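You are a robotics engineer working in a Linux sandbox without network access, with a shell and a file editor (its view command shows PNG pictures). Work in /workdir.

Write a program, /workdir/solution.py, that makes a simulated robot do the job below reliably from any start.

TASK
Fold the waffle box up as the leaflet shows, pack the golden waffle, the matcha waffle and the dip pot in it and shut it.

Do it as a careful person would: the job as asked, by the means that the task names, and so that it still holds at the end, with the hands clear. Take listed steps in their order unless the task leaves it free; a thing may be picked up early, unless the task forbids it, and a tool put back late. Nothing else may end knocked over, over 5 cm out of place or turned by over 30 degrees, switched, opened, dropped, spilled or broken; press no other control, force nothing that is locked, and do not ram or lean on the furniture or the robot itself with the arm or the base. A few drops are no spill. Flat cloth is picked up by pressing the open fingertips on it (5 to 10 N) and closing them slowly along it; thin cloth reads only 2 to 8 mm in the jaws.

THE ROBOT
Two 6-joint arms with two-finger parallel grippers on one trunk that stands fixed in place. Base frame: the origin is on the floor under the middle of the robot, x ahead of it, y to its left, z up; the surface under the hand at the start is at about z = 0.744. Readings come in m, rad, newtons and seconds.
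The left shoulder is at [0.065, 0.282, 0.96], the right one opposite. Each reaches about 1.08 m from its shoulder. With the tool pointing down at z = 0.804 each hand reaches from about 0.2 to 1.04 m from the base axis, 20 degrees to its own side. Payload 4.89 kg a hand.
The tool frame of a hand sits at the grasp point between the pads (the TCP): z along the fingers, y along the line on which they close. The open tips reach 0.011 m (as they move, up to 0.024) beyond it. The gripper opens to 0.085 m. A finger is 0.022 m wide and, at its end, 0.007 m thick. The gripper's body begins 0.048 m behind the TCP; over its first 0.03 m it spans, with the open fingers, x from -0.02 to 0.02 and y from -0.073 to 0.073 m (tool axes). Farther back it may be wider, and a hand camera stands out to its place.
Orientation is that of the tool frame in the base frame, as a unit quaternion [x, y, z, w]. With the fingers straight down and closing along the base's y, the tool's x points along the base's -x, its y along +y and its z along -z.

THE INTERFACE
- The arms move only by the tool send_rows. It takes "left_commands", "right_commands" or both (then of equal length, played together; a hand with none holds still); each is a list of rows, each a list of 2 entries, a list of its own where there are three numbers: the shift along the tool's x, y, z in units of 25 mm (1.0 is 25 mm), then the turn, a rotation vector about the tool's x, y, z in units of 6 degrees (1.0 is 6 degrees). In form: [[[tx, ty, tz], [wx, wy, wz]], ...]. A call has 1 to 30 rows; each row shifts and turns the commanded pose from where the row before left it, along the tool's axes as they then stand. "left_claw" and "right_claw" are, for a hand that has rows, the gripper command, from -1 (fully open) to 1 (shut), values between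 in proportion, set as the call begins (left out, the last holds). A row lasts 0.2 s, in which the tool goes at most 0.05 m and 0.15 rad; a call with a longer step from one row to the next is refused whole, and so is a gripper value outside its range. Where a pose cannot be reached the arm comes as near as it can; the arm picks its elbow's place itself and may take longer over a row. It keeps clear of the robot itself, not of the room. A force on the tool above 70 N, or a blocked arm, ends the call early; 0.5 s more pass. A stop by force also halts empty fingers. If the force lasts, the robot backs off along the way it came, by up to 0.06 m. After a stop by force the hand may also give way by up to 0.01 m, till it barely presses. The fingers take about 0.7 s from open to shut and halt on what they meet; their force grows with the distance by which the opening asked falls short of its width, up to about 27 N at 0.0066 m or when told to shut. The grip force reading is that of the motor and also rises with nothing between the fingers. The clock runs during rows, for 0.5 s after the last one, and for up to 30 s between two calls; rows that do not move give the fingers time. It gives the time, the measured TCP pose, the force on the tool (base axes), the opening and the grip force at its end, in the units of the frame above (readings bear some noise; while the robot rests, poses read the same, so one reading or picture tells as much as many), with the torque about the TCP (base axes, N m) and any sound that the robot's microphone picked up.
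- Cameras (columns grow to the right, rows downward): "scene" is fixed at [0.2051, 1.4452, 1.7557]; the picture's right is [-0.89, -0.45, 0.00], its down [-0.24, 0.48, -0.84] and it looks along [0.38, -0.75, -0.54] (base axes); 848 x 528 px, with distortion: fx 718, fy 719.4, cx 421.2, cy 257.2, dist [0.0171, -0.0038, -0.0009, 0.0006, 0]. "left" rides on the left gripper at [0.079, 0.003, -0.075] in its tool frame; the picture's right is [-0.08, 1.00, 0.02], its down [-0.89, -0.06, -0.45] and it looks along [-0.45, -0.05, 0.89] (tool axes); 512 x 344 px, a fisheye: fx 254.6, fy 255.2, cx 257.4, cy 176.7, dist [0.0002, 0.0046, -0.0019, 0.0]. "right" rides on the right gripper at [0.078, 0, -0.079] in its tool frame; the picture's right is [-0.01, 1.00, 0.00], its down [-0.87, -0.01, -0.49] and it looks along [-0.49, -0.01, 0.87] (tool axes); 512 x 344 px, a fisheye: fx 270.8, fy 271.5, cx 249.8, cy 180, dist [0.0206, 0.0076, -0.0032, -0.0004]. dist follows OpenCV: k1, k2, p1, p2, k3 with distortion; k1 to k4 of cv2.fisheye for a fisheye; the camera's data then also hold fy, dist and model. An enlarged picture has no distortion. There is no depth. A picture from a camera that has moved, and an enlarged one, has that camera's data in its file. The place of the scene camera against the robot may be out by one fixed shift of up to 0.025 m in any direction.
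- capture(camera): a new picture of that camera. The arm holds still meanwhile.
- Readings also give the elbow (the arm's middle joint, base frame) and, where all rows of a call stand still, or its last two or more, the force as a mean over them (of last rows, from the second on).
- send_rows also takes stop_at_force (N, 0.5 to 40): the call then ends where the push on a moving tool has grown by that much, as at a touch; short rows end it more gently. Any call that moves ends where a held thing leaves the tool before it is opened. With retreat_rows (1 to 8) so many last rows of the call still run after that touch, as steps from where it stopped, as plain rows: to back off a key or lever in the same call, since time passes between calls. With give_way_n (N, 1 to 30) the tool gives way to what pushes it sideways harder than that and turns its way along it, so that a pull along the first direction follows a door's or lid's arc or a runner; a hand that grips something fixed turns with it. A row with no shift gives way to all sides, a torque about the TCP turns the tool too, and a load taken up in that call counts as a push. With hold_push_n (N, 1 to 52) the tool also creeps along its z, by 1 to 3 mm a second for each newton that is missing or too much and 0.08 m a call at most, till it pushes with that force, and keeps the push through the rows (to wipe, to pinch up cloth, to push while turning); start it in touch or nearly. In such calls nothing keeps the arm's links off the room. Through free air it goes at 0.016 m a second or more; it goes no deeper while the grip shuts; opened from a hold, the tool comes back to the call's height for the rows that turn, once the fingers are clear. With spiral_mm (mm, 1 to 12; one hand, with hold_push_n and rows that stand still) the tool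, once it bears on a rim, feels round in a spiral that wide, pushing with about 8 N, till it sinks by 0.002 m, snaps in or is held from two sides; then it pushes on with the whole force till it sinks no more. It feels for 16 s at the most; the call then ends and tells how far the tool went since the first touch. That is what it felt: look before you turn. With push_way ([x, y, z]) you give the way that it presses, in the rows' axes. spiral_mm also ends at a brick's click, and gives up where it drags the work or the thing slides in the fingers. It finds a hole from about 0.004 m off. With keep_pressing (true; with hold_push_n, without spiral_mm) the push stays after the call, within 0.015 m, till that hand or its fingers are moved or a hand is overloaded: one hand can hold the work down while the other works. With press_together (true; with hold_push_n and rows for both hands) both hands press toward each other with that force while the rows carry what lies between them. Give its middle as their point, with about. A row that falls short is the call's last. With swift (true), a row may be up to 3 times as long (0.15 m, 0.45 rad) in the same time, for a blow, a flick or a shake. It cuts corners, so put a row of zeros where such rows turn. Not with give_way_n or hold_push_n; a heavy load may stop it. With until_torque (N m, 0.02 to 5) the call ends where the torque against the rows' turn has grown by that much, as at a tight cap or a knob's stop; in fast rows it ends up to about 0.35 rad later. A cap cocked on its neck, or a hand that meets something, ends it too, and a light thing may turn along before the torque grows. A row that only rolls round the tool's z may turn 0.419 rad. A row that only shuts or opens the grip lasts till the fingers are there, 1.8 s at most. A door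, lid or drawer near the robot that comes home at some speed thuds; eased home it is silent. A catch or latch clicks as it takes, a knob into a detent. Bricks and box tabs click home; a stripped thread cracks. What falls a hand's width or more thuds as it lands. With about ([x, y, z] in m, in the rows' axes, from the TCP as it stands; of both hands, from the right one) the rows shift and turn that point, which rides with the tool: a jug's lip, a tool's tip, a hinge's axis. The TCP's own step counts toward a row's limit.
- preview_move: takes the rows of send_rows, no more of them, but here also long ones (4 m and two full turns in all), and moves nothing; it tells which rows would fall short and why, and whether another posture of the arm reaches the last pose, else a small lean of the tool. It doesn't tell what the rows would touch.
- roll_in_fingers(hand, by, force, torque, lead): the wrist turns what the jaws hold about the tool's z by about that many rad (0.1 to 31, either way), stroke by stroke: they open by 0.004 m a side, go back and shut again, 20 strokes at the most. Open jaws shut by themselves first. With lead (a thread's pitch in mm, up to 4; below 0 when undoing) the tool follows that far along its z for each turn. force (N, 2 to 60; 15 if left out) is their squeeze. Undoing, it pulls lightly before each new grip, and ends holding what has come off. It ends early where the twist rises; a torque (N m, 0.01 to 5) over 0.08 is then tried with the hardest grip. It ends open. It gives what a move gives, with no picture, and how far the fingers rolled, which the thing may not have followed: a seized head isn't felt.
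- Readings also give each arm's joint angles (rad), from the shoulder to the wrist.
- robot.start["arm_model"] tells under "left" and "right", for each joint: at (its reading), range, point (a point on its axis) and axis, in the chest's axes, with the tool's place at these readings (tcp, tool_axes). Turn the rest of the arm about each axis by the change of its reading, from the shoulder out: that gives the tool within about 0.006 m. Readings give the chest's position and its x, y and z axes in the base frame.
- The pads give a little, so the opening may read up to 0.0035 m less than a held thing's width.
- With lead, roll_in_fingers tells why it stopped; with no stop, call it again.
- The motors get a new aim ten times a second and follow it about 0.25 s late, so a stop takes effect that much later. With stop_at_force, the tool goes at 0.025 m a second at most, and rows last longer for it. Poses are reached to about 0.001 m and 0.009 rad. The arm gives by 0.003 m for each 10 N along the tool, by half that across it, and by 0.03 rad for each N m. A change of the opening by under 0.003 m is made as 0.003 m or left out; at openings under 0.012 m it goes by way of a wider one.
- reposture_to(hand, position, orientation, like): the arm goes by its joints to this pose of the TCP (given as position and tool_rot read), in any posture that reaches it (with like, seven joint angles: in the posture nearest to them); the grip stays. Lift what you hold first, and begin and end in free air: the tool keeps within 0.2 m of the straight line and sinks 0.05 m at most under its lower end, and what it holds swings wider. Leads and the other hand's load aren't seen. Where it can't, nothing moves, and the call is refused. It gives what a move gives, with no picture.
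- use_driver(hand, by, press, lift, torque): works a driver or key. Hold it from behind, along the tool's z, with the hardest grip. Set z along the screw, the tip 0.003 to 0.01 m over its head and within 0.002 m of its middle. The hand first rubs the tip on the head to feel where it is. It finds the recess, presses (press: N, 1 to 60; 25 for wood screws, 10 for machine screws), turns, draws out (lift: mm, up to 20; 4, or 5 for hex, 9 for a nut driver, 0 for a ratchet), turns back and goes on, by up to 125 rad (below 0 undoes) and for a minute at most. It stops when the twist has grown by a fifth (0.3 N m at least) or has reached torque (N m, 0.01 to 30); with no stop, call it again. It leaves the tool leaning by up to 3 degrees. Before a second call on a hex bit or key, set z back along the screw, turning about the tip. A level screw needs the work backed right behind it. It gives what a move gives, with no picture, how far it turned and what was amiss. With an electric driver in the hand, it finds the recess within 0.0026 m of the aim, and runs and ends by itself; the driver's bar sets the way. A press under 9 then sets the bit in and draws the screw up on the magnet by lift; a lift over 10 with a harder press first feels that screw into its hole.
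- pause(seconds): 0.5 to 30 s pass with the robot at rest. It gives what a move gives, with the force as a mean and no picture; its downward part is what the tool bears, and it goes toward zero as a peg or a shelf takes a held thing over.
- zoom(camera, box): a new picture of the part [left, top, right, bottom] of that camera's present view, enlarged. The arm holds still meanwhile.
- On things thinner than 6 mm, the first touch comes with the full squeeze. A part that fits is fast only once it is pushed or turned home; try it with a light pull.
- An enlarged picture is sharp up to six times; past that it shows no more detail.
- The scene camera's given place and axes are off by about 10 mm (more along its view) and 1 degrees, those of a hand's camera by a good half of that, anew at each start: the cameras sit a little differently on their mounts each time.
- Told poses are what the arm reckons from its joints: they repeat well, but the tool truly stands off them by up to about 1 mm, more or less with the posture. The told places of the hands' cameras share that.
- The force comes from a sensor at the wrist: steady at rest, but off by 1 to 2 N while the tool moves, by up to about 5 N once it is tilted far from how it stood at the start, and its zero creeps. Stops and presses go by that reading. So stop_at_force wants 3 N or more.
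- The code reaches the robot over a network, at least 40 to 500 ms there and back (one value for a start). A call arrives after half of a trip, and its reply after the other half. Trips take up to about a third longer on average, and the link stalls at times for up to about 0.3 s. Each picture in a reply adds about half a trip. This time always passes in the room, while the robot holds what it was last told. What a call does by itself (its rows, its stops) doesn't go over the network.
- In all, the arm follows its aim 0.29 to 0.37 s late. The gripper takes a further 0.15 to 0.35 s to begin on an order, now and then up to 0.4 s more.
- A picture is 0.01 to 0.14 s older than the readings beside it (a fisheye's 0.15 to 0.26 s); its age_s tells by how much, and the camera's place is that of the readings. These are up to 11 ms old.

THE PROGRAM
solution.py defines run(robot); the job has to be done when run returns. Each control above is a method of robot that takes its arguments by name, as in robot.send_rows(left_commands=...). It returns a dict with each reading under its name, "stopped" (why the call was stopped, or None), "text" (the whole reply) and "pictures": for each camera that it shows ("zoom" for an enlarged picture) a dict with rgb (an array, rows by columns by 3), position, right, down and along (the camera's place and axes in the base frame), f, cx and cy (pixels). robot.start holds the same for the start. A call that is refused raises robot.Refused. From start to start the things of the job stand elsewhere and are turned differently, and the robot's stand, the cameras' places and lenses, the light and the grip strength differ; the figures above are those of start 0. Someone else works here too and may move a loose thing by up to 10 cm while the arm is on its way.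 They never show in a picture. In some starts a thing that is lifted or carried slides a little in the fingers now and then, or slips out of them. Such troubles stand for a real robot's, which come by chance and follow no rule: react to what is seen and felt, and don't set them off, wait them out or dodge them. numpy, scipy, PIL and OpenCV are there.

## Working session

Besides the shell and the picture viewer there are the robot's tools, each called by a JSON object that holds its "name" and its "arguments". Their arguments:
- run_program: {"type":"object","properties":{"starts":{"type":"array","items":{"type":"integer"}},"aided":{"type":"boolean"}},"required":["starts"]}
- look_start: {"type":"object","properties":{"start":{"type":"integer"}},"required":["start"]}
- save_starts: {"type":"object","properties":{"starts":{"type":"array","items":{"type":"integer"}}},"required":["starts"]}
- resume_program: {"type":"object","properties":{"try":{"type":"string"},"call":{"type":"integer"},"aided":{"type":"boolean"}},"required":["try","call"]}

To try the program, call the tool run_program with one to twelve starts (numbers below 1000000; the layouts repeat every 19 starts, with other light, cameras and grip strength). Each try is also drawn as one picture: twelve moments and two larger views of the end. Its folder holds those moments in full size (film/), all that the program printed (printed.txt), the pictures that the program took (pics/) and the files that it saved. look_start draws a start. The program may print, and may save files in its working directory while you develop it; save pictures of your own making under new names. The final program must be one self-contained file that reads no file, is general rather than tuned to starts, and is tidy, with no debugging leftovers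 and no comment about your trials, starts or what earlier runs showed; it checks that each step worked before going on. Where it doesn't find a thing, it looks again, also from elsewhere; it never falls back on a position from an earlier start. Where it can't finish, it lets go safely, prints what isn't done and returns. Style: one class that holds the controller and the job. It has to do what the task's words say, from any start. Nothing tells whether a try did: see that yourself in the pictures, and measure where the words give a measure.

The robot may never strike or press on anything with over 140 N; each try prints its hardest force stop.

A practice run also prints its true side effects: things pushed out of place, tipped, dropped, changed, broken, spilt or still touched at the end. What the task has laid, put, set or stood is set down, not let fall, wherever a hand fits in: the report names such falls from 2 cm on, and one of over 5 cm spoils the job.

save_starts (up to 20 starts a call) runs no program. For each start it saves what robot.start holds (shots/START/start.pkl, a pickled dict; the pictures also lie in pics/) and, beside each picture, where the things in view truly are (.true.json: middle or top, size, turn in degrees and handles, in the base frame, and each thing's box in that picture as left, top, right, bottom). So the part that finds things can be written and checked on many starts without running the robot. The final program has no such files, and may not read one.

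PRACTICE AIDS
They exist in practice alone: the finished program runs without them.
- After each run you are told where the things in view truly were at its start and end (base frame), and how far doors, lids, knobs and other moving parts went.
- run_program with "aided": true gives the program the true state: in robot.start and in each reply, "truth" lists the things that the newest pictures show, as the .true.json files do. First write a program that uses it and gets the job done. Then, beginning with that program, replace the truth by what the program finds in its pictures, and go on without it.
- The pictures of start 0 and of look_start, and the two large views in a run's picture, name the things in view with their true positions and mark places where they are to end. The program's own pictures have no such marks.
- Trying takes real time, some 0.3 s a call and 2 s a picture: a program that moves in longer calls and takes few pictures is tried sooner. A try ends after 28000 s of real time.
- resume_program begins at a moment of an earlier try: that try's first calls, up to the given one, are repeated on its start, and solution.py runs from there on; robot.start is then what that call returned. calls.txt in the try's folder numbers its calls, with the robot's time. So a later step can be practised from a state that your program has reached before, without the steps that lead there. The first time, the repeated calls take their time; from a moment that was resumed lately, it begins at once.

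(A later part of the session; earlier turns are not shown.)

```bash
cd /workdir && cat dev/x10.py; ls runs | sed 's/_start/ /' | awk '{a[$1]=a[$1]" "$2} END{for(k in a) if(k>="060") print k,a[k]}' | sort; sed -n '/def trial/,$p' runs/062_*/solution.py | head -40
```

```text
def trial(s):
    h='right'; s.grip[h]=41
    def rep(t): s.note(t,s.pose(h)[:3,3],s.reply[h+'_ft_force'],s.reply[h+'_torque'],s.reply[h+'_joint angles'],'%.1f'%s.width(h),s.reply[h+'_grasp_force'])
    rep('start'); s.view('right')
    p=s.robot.zoom(camera='scene',box=[380,60,660,300])['pictures']['zoom']; cv2.imwrite('z.png',p['rgb'][...,::-1])
    s.robot.send_rows(right_commands=[[[0,0,0],[0,0,0]]]*3,right_claw=-0.7); s.pause(1); rep('open')
060  2
061  102 103 108 95 96 98
062  10 103 108 11 25 6 95 96
063  10 103 108 25 95
064  98
065  98
066  102 104 108 113 96 97 98 99
067  100 101 102 105 106 107 109 110 112 113 97 99
068  101 104 106 111 114 115 117 118 120 127 130 99
069  134 135 136 137 138 140 141 143 145 148 150 151
070  134 135 136 137 138 140 141 143 145 148 150 151
def trial(s):
    if s.reply['time_s']>100: return draw(s)
    cheat(s); s.heard_log=lambda:0
    s.move({hand: [rigid(Z * max(0, REST_HEIGHT - aim[2, 3])) @ aim] for hand, aim in s.aim.items()})
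    try:
        r=s.robot.preview_move(left_commands=[[[0,0,0],[0,0,0]]]); s.note('preview',list(r)[:12])
    except Exception as e: s.note(repr(e))
    done=0
    for n in FOODS[::-1]:
        if n not in s.foods or done>1: continue
        f=s.foods[n]; s.subject=n; g=s.grasps(f,level(f.place)); sc,pick,_=s.best_grip(g,g)
        if sc<0: continue
        done+=1; h=pick.hand; s.park(OTHER[h]); W=f.size[1]; ev=[]
        s.note(n,f.size,h,'lean %.0f'%np.degrees(np.arccos(-pick.pose[2,2])))
        def sg(w,k=0):
            s.move({h:[s.aim[h]]},grip={h:w},wait=2); t=''.join(T); T.clear(); F=[]
            for _ in range(k): s.pause(0.5); t+=s.reply['text']; F.append(s.reply[h+'_grasp_force'])
            ev.append('L'*('left the' in t)+'CRACK'*('crack' in t)); s.F=F
            return np.mean(F) if k else 0
        T=[]; s.heard_log=lambda:T.append(s.reply['text'])
        s.travel(h,rigid(Z*35)@pick.pose,W+20); s.move({h:[pick.pose]},step=10)
        d0=-0.6
        for i,e in enumerate((0.3,0.3,0,0,-0.3,-0.6,None)):
            s.move({h:[pick.pose@rigid(Y*(1.2,-1.2)[i%2])]})
            o='e%s:'%e; dt=None
            for d in np.arange(d0,12,0.3):
                sg(W-d+3.6); F=sg(W-d,4); o+=' %.1f/%.2f%s'%(d,F,ev[-1])
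                if i==0 and F>.2: o+=str(s.F).replace(' ','')
                if F>0.4 and dt is None: dt=d
                if dt is not None and (e is not None or d>dt+1.9 or ev[-1]): break
            d0=d-0.9
            if e: sg(W-d-e+3.6); F=sg(W-d-e,4); d+=e; o+=' + %.1f/%.2f%s'%(d,F,ev[-1])
            if e is not None: F=sg(W-d-3.1,2); o+=' => %.1f/%.1f%s'%(s.width(h)-W,F,ev[-1])
            sg(W+16); s.note(o)
            if 'CRACK' in ''.join(ev): break
        s.move({h:[rigid(Z*35)@pick.pose]})
def draw(s):
    h='right'; s.aim[h]=s.pose(h); s.grip[h]=41
    for k in range(10):
        st=s.move({h:[rigid(vec(0,3,0.1))@s.aim[h]]},step=3.1,stop_at_force=5,wait=0)
```

```bash
cd /workdir && for d in runs/062_*; do awk '/waffle \[/{f=1} f' $d/log.txt | sed 's/\[[0-9.,]*\]//g; s/^[0-9]* //' | awk '{n=NF; s=$1; for(i=(n>7?n-6:2);i<=n;i++) s=s" "$i; print s}' | cut -c1-110; done | head -64
```

```text
matcha waffle [99. 46. 21.] right lean 0
e0.3: -0.6/0.10 -0.3/0.62 + 0.0/0.45 => -1.9/0.6L
e0.3: 1.8/0.15 2.1/0.38 2.4/0.70 + 2.7/0.62 => -5.7/0.9
e0: 1.5/0.50 => -4.4/0.9
e0: 0.6/0.10 0.9/0.05 1.2/0.10 1.5/0.57 => -4.4/0.6
e-0.3: 0.6/0.08 0.9/0.05 1.2/0.47 + 0.9/0.05 => -4.0/0.7
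e-0.6: 1.5/0.03 1.8/0.05 2.1/0.70 + 1.5/0.08 => -4.0/0.6
eNone: 2.1/0.62 2.4/0.68 2.7/0.52 3.0/0.53 3.3/0.65 3.6/0.80 3.9/0.95L
matcha waffle [102. 48. 21.] right lean 50
e0.3: 0.0/0.10 0.3/0.20 0.6/0.75 + 0.9/0.47 => -4.5/1.2
e0.3: -0.3/0.08 -0.0/0.12 0.3/0.53 + 0.6/0.68 => -3.9/0.7
e0: -0.6/0.20 -0.3/0.65 => -2.8/0.9
e0: -0.9/0.15 -0.6/0.05 -0.3/0.12 0.0/0.03 0.3/0.90 => -3.3/1.6
e-0.3: -0.3/0.20 0.0/0.40 0.3/0.83 + -0.0/0.72 => -2.5/1.2
e-0.6: -0.0/0.35 0.3/0.05 0.6/0.90 + -0.0/0.03 => -2.8/4.3
eNone: 0.9/0.75 1.2/0.93 1.5/1.20 1.8/0.98 2.1/1.00 2.4/1.20 2.7/1.40
matcha waffle [110. 52. 20.] right lean 0
e0.3: 0.3/0.05 0.6/0.05 0.9/0.70 + 1.2/0.38 => -5.2/3.3
e0.3: 0.3/0.25 0.6/0.20 0.9/0.70 + 1.2/0.62 => -4.5/1.0L
e0: 2.1/0.03 2.4/0.10 2.7/0.03 3.0/0.05 3.3/0.78 => -6.6/3.2
e0: 2.4/0.10 2.7/0.03 3.0/0.55 => -7.4/3.1
e-0.3: 2.7/0.08 3.0/0.03 3.3/0.70 + 3.0/0.05 => -5.6/1.1L
e-0.6: 3.9/0.08 4.2/0.05 4.5/0.57 + 3.9/0.03 => -8.1/3.3
eNone: 3.6/0.08 3.9/0.05 4.2/0.48 4.5/0.50 4.8/0.42 5.1/0.70 5.4/0.60L
matcha waffle [95. 45. 20.] left lean 0
resync left [ 0.3 1.1 -1.6] 0.010
e0.3: 0.0/0.10 0.3/0.08 0.6/0.60 + 0.9/0.05 => -3.5/2.0
e0.3: 0.6/0.00 0.9/0.12 1.2/0.73 + 1.5/0.43 => -3.8/2.2
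e0: 0.3/0.28 0.6/0.47 => -3.5/2.2
e0: -0.0/0.05 0.3/0.12 0.6/0.05 0.9/0.08 1.2/0.75 => -3.8/2.5
e-0.3: 0.3/0.25 0.6/0.78 + 0.3/0.20 => -2.7/1.9
e-0.6: 0.6/0.20 0.9/0.10 1.2/0.80 + 0.6/0.03 => -3.0/2.1
eNone: 0.3/0.25 0.6/0.12 0.9/0.65 1.2/0.42 1.5/0.57 1.8/0.62L
matcha waffle [102. 48. 22.] right lean 20
e0.3: 0.0/0.05 0.3/0.05 0.6/0.55 + 0.9/0.70 => -4.0/2.6
e0.3: -0.3/0.55 + -0.0/0.05 => -2.9/1.4
e0: -0.6/0.05 -0.3/0.03 0.0/0.08 0.3/0.08 0.6/0.75 => -3.2/1.2
e0: -0.3/0.05 0.0/0.05 0.3/1.18 => -3.6/2.2
e-0.3: 0.0/0.08 0.3/0.05 0.6/0.68 + 0.3/0.03 => -3.2/2.0
e-0.6: -0.3/0.10 -0.0/0.00 0.3/0.62 + -0.3/0.05 => -3.6/1.8
eNone: 0.9/0.72 1.2/0.95 1.5/0.92 1.8/1.38 2.1/1.45 2.4/2.02 2.7/1.37
matcha waffle [102. 48. 22.] right lean 20
e0.3: 0.0/0.05 0.3/0.05 0.6/1.10 + 0.9/0.53 => -5.6/1.9
e0.3: -0.0/0.08 0.3/0.10 0.6/1.07 + 0.9/0.78 => -3.2/1.2L
e0: -0.3/0.05 -0.0/0.08 0.3/0.60 => -4.7/1.1
e0: -0.3/0.10 -0.0/0.05 0.3/0.08 0.6/0.08 0.9/0.95 => -5.2/1.2
e-0.3: 0.3/0.05 0.6/0.08 0.9/0.70 + 0.6/0.05 => -3.2/1.2
e-0.6: -0.0/0.03 0.3/0.57 + -0.3/0.03 => -2.8/1.3
eNone: 1.5/0.60 1.8/0.88 2.1/0.67 2.4/1.27 2.7/1.17 3.0/0.95 3.3/1.10
matcha waffle [100. 47. 19.] right lean 13
e0.3: 2.4/0.37 2.7/0.30 3.0/0.68 + 3.3/0.55 => -6.6/1.7
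e0.3: 2.1/0.53 + 2.4/0.43 => -5.5/1.1
e0: 1.2/0.23 1.5/0.25 1.8/0.42 => -5.0/0.4
e0: 0.9/0.18 1.2/0.08 1.5/0.47 => -5.0/0.3
e-0.3: 0.6/0.45 + 0.3/0.48 => -2.6/0.2
e-0.6: 2.4/0.35 2.7/0.17 3.0/0.57 + 2.4/0.52 => -5.5/0.8L
eNone: 2.1/0.35 2.4/0.30 2.7/0.68 3.0/0.40 3.3/0.35 3.6/0.30 3.9/0.38L
matcha waffle [103. 48. 20.] right lean 10
e0.3: -0.6/0.08 -0.3/0.93 + 0.0/0.25 => -1.9/0.9L
e0.3: 0.9/0.08 1.2/0.20 1.5/0.48 + 1.8/0.90 => -6.3/2.6
e0: 0.6/0.05 0.9/0.08 1.2/0.60 => -5.7/2.1
e0: 0.3/0.08 0.6/0.05 0.9/0.03 1.2/0.05 1.5/1.40 => -5.7/2.3
e-0.3: 0.9/0.03 1.2/0.05 1.5/1.08 + 1.2/0.03 => -4.0/1.9L
e-0.6: 1.2/0.23 1.5/0.05 1.8/0.93 + 1.2/0.05 => -4.5/1.9
```

```bash
cd /workdir && wc -l src/*.py
```

```text
   328 src/a_model.py
   199 src/b_motion.py
   487 src/c_vision.py
   214 src/d_plan.py
    74 src/dbg.py
   204 src/e_fold.py
   357 src/f_pack.py
    66 src/g_run.py
  1929 total
```

```bash
cd /workdir && cat src/f_pack.py
```

```text
    # ------------------------------------------------------------------ packing

    def grasps(self, food, frame, slack=24, rise=35, off_middle=0):
        """The poses on a food that lies in this frame, by hand, grip and spin; those that score above 0 will do."""
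        width, spins = food.size[1], range(0, 360, 15 if food.name == 'dip pot' else 180)
        grips = [tool(vec(off_middle, 0, 3 + 8 * cos(lean) + 11 * sin(lean) + abs(sin(cant)) * (width / 2 + 7)),
                      turn(X, cant) @ turn(Y, lean) @ turn(Z, roll) @ DOWN, Z * (tip_length(width) - 8))
                 for lean, cant, roll in GRIPS]
        frames = np.array([[rigid(up * Z) @ frame @ level(vec(0, 0, 0, spin)) for up in (0, rise)] for spin in spins])
        poses = frames @ np.array(grips)[:, None, None]
        rooms = np.reshape([self.room_for(arm_shape(hand, poses, width + slack), self.card_blocks()[1:], 0)
                            for hand in HANDS], (2, len(GRIPS), len(spins), 2)).min(3)
        rows = np.reshape([stances(hand, np.concatenate(poses[:, :, 0])) for hand in HANDS], (*rooms.shape, 7))
        return SimpleNamespace(poses=poses[:, :, 0], frames=frames[:, 0], stances=rows, rise=rise, width=width + slack,
                               scores=rooms + 20 * np.sign(rooms - 2) - abs(GRIPS) @ vec((0.2,), (0.5,), (0,)))

    def best_grip(self, picks, puts):
        """The score of the best grip that does for both ends with little turning between them, and those ends."""
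        change = picks.stances[:, :, :, None] - puts.stances[:, :, None]
        scores = np.minimum(picks.scores[:, :, :, None], puts.scores[:, :, None])
        scores -= np.maximum(scores, 0) * np.tanh(0.8 * norm(change[..., 3:6], axis=-1) + abs(change[..., 6]) / 1000)
        scores *= 1 - 0.2 * self.retries * np.random.default_rng(self.retries).random(scores.shape)
        hand, grip, *spins = np.unravel_index(scores.argmax(), scores.shape)
        return scores.max(), *(SimpleNamespace(hand=HANDS[hand], pose=end.poses[grip, spin], frame=end.frames[spin],
                                               rise=end.rise, width=end.width) for end, spin in zip((picks, puts), spins))

    def free_frames(self, food):
        """Frames on bare table in which the food could be set down, in easy reach."""
        blocks = self.room_blocks()[1:] + self.card_blocks() + self.food_blocks()
        spots = self.table_top(70)[4:, 1:4].reshape(-1, 3)
        spots = spots[np.min([block_gaps(spots + up * Z, blocks) for up in (0, 60, 120)], 0) > 80]
        spots = sorted(spots, key=lambda spot: max(norm(spot - ARM_BASE * MIRROR[hand]) for hand in HANDS))
        return [level(np.r_[spot, yaw]) for spot in spots[:7] for yaw in range(0, 180, 180 if food.name == 'dip pot' else 30)]

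    def grip_force(self, hand, count=4):
        readings = []
        for _ in range(count):
            self.pause(0.5)
            readings.append(self.reply[hand + '_grasp_force'])
        return np.mean(readings)

    def grip_gently(self, hand, food):
        """Creep up on a food's width, since jaws that aim past it crush it; on a waffle, tighten a little."""
        pot = food.name == 'dip pot'
        for opening in food.size[1] + np.arange(1.5, -8, -0.3):
            self.set_grip(hand, opening + 3.6)  # the jaws make a small change only by way of a wider opening
            self.set_grip(hand, opening)
            if self.grip_force(hand, 1) > 0.15 and self.grip_force(hand) > (1 if pot else 0.55):
                break
        else:
            raise RuntimeError('the jaws find nothing')
        food.size[1] = opening + 1
        for squeeze in () if pot else (3.1, 6.2):
            self.set_grip(hand, opening - squeeze)
            if self.grip_force(hand) > 1:
                break
        self.note('touch at %.1f, squeeze %.1f, %.1f N' % (opening, opening - self.grip[hand], self.reply[hand + '_grasp_force']))  #dbg

    def lower(self, hand, pose):
        """Go down to a pose in the base frame, slowly enough not to dent a food that is in the way."""
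        self.run_path(hand, [inv(self.box) @ pose], step=1, stop_at_force=3.5)

    def take_hold(self, food, pick):
        hand = pick.hand
        self.park(OTHER[hand])
        self.travel(hand, rigid(pick.rise * Z) @ pick.pose, pick.width)
        if food.name not in self.packed:
            shift = self.food_shift(hand, food, pick.frame)
            if shift is None or norm(shift) > 8 + 4 * self.retries:
                raise RuntimeError(f'the {food.name} has moved')
        self.lower(hand, pick.pose)
        self.grip_gently(hand, food)

    def drag(self, food, pick, shift):
        """Take hold of a food and shift it where it lies."""
        self.take_hold(food, pick)
        self.move({pick.hand: [rigid(shift) @ pick.pose]}, step=2, stop_at_force=4)
        self.set_grip(pick.hand, pick.width)
        self.nudge(pick.hand, pick.rise * Z)

    def set_down(self, put, shift=0):
        """Lower the food from above its place, less its shift in the fingers, and let go of it."""
        pose = rigid(1.5 * Z - shift) @ put.pose
        self.move({put.hand: [rigid(put.rise * Z) @ pose]})
        with suppress(RuntimeError):
            self.lower(put.hand, pose)
        landed = self.pose(put.hand)[2, 3] < pose[2, 3] + 10
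        if landed:
            self.set_grip(put.hand, self.carried.size[1] + 8)
            self.carried = None
        self.move({put.hand: [rigid(put.rise * Z) @ pose]}, step=10)
        if not landed:
            raise RuntimeError('something is in the way of the food')

    def carry(self, food, pick, put):
        """Take a food from one place to another. If that goes wrong, put it back."""
        hand = pick.hand
        self.take_hold(food, pick)
        self.carried = SimpleNamespace(size=food.size, pose=inv(pick.pose) @ pick.frame)
        try:
            self.nudge(hand, pick.rise * Z, step=8)
            self.travel(hand, rigid(put.rise * Z) @ put.pose)
            if self.grip_force(hand) < 0.3:
                raise RuntimeError(f'the {food.name} has slipped out')
            shift = None if food.name == 'dip pot' else self.food_shift(hand, food, self.pose(hand) @ self.carried.pose)
            slid = 0 if shift is None else shift @ put.frame[:3, 0]
            self.set_down(put, put.frame[:3, 0] * slid * (abs(slid) > 6))
        finally:
            if self.carried and self.grip_force(hand) > 0.3:
                self.travel(hand, rigid(pick.rise * Z) @ pick.pose)
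                self.set_down(pick)
            self.carried = None

    def turn_waffle(self, food):
        """Push or rake one end of a waffle round the other with a fingertip, so that a hand can take it."""
        def ease(frame):
            return max(self.grasps(food, frame, off_middle=off).scores.max() - off / 2 for off in (0, 30))

        things = self.room_blocks()[1:] + self.food_blocks()
        outline = vec(*product((-0.5, 0, 0.5), (-0.5, 0.5), (0, 1))) * food.size
        ways, before = [], ease(level(food.place))
        for end, side, angle in product((-1, 1), (-1, 1), (25, 45, 60, 75)):
            pivot, spot = -45 * end * X, vec(end * (food.size[0] / 2 - 13), side * food.size[1] / 2, 0)
            frames = [level(food.place) @ tool(pivot, turn(Z, -end * side * part), pivot) for part in np.linspace(0, angle, 5)]
            swept = np.concatenate([apply(frame, outline) for frame in frames[1:]])
            gain = ease(frames[-1]) - before
            if gain < 0 or block_gaps(swept, things).min() < 8 or apply(inv(level(self.corner)), swept)[:, 0].min() < 15:
                continue
            frames = np.array(frames)
            points, normals = frames[:, :3, 3] + frames[:, :3, :3] @ spot, side * frames[:, :3, 1]
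            for hand, swing, tilt, roll in product(HANDS, range(-165, 181, 15), (0, 25, 40, 55), (0, 180)):
                rotation = turn(Z, heading(normals[2]) + swing) @ turn(Y, tilt) @ turn(Z, roll) @ DOWN
                low = 4 + tilt / 8
                overreach = (WAFFLE_HEIGHT - low) * np.maximum(normals @ rotation[:, 2], 0) / cos(tilt)
                poses = [fingertip(points[k] + (gap + overreach[k]) * normals[k] + (up + 11 * sin(tilt)) * Z, normals[k], rotation)
                         for k, gap, up in ((0, 0, 40), (0, 8 - tilt / 6, low), *product(range(1, 5), (0,), (low,)), (4, 0, 40))]
                shape = arm_shape(hand, poses, 0)
                if self.room_for(shape, [], 0).min() > 0:
                    ways.append(SimpleNamespace(hand=hand, poses=poses, shape=shape, swept=swept,
                                                cost=tilt / 10 + 3 * abs(sin(swing)) - gain))
                    ways[-1].turned = frames[-1], (angle, swing, tilt)  #dbg
        if not ways:
            raise RuntimeError(f'no hand reaches the {food.name}')
        ways = sorted(ways, key=lambda way: way.cost)[:30]

        def planner(_):
            card = self.card_blocks()
            for way in ways:
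                way.room = min(self.room_for(way.shape, card, 0).min(), block_gaps(way.swept, card).min() - 8)
                way.score = way.room + 15 * np.sign(way.room) - (way.cost - ways[0].cost) / 2
            return max(ways, key=lambda way: way.score)

        way = self.make_room(planner)
        self.note('turn %s room %.0f cost %.0f' % (way.hand, way.room, way.cost - before), way.turned[1])  #dbg
        self.turned = way.turned[0]  #dbg
        self.park(OTHER[way.hand])
        self.travel(way.hand, way.poses[0], 0)
        self.lower(way.hand, way.poses[1])
        self.move({way.hand: way.poses[2:-1]}, step=3, stop_at_force=5)
        self.log('turned', way.hand)  #dbg
        self.nudge(way.hand, 35 * Z)

    def bring_in_reach(self, food):
        """Slide the box out of the way, or draw a waffle nearer by its end, or else turn it."""
        def planner(_):
            room = max(self.grasps(food, level(food.place), off_middle=off).scores.max() - off / 3 for off in offsets)
            return SimpleNamespace(score=room, room=room)

        offsets = (0,) if food.name == 'dip pot' else (0, 30)
        with suppress(RuntimeError):
            self.make_room(planner)
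        if food.name == 'dip pot' or self.grasps(food, level(food.place)).scores.max() > 0:
            return
        picks = self.grasps(food, level(food.place), off_middle=30)
        score, pick, _ = self.best_grip(picks, picks)
        if score < 0:
            return self.turn_waffle(food)
        draws = [rigid(turn(Z, bearing) @ vec(60, 0, 2)) for bearing in range(0, 360, 30)]
        draw = max(draws, key=lambda draw: min(
            self.grasps(food, draw @ level(food.place), off_middle=30).scores.flat[picks.scores.argmax()] + 15,
            self.grasps(food, draw @ level(food.place)).scores.max()))
        self.note('draw', pick.hand, '%.0f' % score, draw[:2, 3])  #dbg
        self.drag(food, pick, draw[:3, 3])
        food.place[:2] += draw[:2, 3]

    def slot(self, food):
        """The frame in the box in which a food is set down, beside those that are packed."""
        across = 20
        if self.packed:
            edge = min(self.far * other.place[0] - other.size[1] / 2 for other in self.packed.values())
            if food.name == 'dip pot':
                across = max(edge - food.size[1] / 2 - 6, (edge - PACKING_SPAN - 1) / 2)
            else:
                across = min(edge - food.size[1] / 2 - 20, -21)
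        return self.box @ level(vec(self.far * across, 2, 3, 90))

    def pack(self, name):
        """Set a food down in the box; first turn it or move it on the table if no one grip does for that."""
        self.let_go()
        for _ in range(6):
            food = self.find_food(name)
            if self.lies_in_box(food):
                return self.find_packed(self.nearest(food.place[:3]), name)
            picks, puts = self.grasps(food, level(food.place)), self.grasps(food, self.slot(food), 2, 70)
            score, pick, put = self.best_grip(picks, puts)
            self.note('direct %s %.0f pick %.0f put %.0f' % (pick.hand, score, picks.scores.max(), puts.scores.max()))  #dbg
            if picks.scores.max() < 0:
                self.bring_in_reach(food)
                continue
            goal = puts
            for stage in [self.grasps(food, frame) for frame in self.free_frames(food) if score < 15]:
                staged = 0.7 * min(self.best_grip(picks, stage)[0], 0.7 * self.best_grip(stage, puts)[0])
                if staged > score:
                    score, goal = staged, stage
            if score < 0:
                break
            _, pick, put = self.best_grip(picks, goal)
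            self.note('stage %s %.0f' % (pick.hand, score)) if goal is not puts else 0  #dbg
            self.carry(food, pick, put)
            food.place = np.r_[put.frame[:3, 3], heading(put.frame[:, 0])]
            if goal is puts:
                return self.find_packed(put.hand, name)
        raise RuntimeError(f"the {name} can't be brought to the box")

    def lies_in_box(self, food):
        return abs(apply(inv(self.box), food.place[:3])).max() < 75

    def find_packed(self, hand, name):
        """Make sure by sight that a food lies on the box's floor, and note where."""
        self.inspect(hand)
        views = []
        for distance in (240, 290, 200):
            views.append(self.look(hand, apply(self.box, vec(*product((-70, 0, 70), (-55, 0, 55), (10,)))), distance, views))
            food = self.spot_food(views[-1], name, 3)
            if food and self.lies_in_box(food):
                self.note('packed', food.size, self.food_error(name, level(food.place)))  #dbg
                food.size = (self.foods.pop(name, None) or self.packed[name]).size
                food.place = np.r_[apply(inv(self.box), food.place[:3]), food.place[3] - self.place[3]]
                self.note('  at', food.place)  #dbg
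                self.packed[name] = food
                return food
        raise RuntimeError(f'the {name} is not in the box')

    def push_aside(self, name):
        """Push a waffle in the box to the far side, to make room for what comes next."""
        food = self.packed[name]
        start = self.far * food.place[0] - food.size[1] / 2 - 7 - 27 * abs(cos(food.place[3]))
        end = PACKING_SPAN - 2 - sum(other.size[1] for other in self.packed.values())
        rows = [(-80.5 - edge, up, 0) for edge, up in ((start, 75), (start, 5.5), (end, 5.5), (end - 6, 5.5), (end - 6, 75))]
        ways = self.strokes(self.near + ' side', rows, 0, rolls=(0, 180), shifts=(-self.far * food.place[1],), leans=(0,))
        for way in ways:
            way.width = 40
        way = self.rank(ways, self.card_blocks())[0]
        if self.retries or way.room < 2:
            way = self.team_up(ways, ON_WALL)
        else:
            self.park(OTHER[way.hand])
        self.travel(way.hand, self.box @ way.poses[0], way.width)
        self.lower(way.hand, self.box @ way.poses[1])
        self.move({way.hand: [self.box @ way.poses[2]]}, step=1.2, stop_at_force=3.5)
        self.log('pushed', way.hand)  #dbg
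        self.nudge(way.hand, -6 * self.far * X)
        self.nudge(way.hand, 70 * Z)
        food.place[0] = self.far * (end + food.size[1] / 2)
        food = self.find_packed(way.hand, name)
        if self.far * food.place[0] - food.size[1] / 2 < end - 4:
            raise RuntimeError(f'the {name} leaves no room')

    def draw_in(self, name):
        """If the pot lies where the lid's wing is to come down, draw it toward the waffles."""
        def excess(food):
            return abs(food.place[0]) + food.size[1] / 2 - PACKING_SPAN

        food, allowed = self.packed[name], 2 + 3 * self.retries
        if excess(food) > allowed:
            picks = self.grasps(food, self.box @ level(food.place), 12, 70)
            _, pick, _ = self.best_grip(picks, picks)
            self.drag(food, pick, (excess(food) + 2) * self.far * self.box[:3, 0] + Z)
            if excess(self.find_packed(pick.hand, name)) > allowed:
                raise RuntimeError(f'the {name} is in the way of the lid')

    # ------------------------------------------------------------------ shutting

    def raise_lid(self, names):
        """Lift the open lid till its creases keep it high enough for a hand to get behind it."""
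        wall, lid = self.angles['back wall'], self.angles['lid']
        if wall + lid > 55:
            return
        arc = [(out, max(up, 8), tilt) for out, up, tilt in scooping((53.2, 125), [(wall - 6, lid), (66, lid + 8), (90, 35)])]
        away = [(arc[0][0] + 70, arc[0][1], 55), (arc[0][0] + 80, arc[0][1] + 40, 45)]
        way = self.team_up(self.strokes('back wall', away + arc[::-3], 75), ON_WALL, **dict(zip(names, (90, 35))))
        self.enter(way, away[1], 75)
        self.angles.update(zip(names, (50, 15)))
        self.sweep(way, away[:1] + arc, 75, step=20)
        self.pause(10)
        self.sweep(way, arc[::-1] + away, 75, step=20)
        self.check(way.hand, 'back wall', 26, 'lid')

    def shut(self, names):
        """With the open hand astride the back corner, bring the lid down; tuck the flap in with the other."""
        def astride(lid):
            return 1.8, 44.2, 90 - lid + np.degrees(np.arcsin(12 * sin(lid) / 75))

        def tucking(way, lid, flap):
            out, up = chain((153, 180), (53.2, 90), (142.9, 90 - lid), (28, 90 - lid - flap), (1.5, 180 - lid - flap))
            normal = vec(-cos(lid + flap), 0, sin(lid + flap))
            return way.frame @ fingertip(vec(out, 0, up), normal, turn(Y, 45) @ way.grip)

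        def together(lids, flap):
            stopped = self.move({front.hand: [self.box @ tucking(front, lid, flap) for lid in lids],
                                 rear.hand: [self.box @ pose for pose in stroke(rear, map(astride, lids), 75)]})
            if stopped:
                raise RuntimeError(f'the arms stopped: {stopped}')

        if self.angles['lid'] > 84:
            return
        under = [(190, 60, 62), (112.4, 26.6, 62), (75.2, 46.2, 60), (30.2, 50.7, 58)]
        ways = self.strokes('back wall', [*under, *map(astride, (35, 60, 90)), (20, 100, 9)], 75)
        for way in ways:
            way.partners = self.strokes('front wall', [(55, 125, 45), (24, 66, 45), (60, 110, 45)], 0, (0, 180), hands=[OTHER[way.hand]])
            for partner in way.partners:
                partner.poses[1:1] = [tucking(partner, 68, 40), tucking(partner, 76, 122)]
        rear = self.team_up(ways, ON_WALL, **dict(zip(names, (90, 55))))
        front = rear.partner
        self.enter(rear, under[0], 75)
        self.angles.update(zip(names, (90, 55)))
        self.sweep(rear, [*under[1:], *map(astride, (35, 45, 55))], 75, step=15)
        self.log('55', front.hand)  #dbg
        if self.force(front.hand)[2] < ON_WALL.force / 3:
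            raise RuntimeError('the box has slipped away')
        self.holder = None
        self.lift_off(front.hand, 12)
        self.nudge(front.hand, -50 * Y)
        self.travel(front.hand, self.box @ front.poses[0])
        self.sweep(rear, [astride(68)], 75)
        self.log('68', rear.hand)  #dbg
        spring = self.load(rear)[1]
        self.run_path(front.hand, [tucking(front, 68, flap) for flap in (40, 55, 70, 90, 108)], step=8)
        for flap in (122, 134, 146):
            together([68, *range(68, 77)], flap)
            self.log('in', front.hand)  #dbg
            self.log('in', rear.hand)  #dbg
            if self.load(rear)[1] < spring + 1.5:
                break
            together(range(76, 67, -1), flap)
        else:
            raise RuntimeError('the flap stands on the front wall')
        self.run_path(front.hand, front.poses[-2:], step=15)
        self.sweep(rear, map(astride, range(77, 92)), 75, stop_at_force=12)
        self.angles.update(zip(names, (89, 91, 88)))
        self.pause(20)
        self.log('held', rear.hand)  #dbg
        self.nudge(rear.hand, vec(0, 6, 10), step=2)
        self.sweep(rear, [(20, 100, 9)], 75)
        self.pause(5)
        self.check(rear.hand, 'lid', 84, 'back wall')
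```

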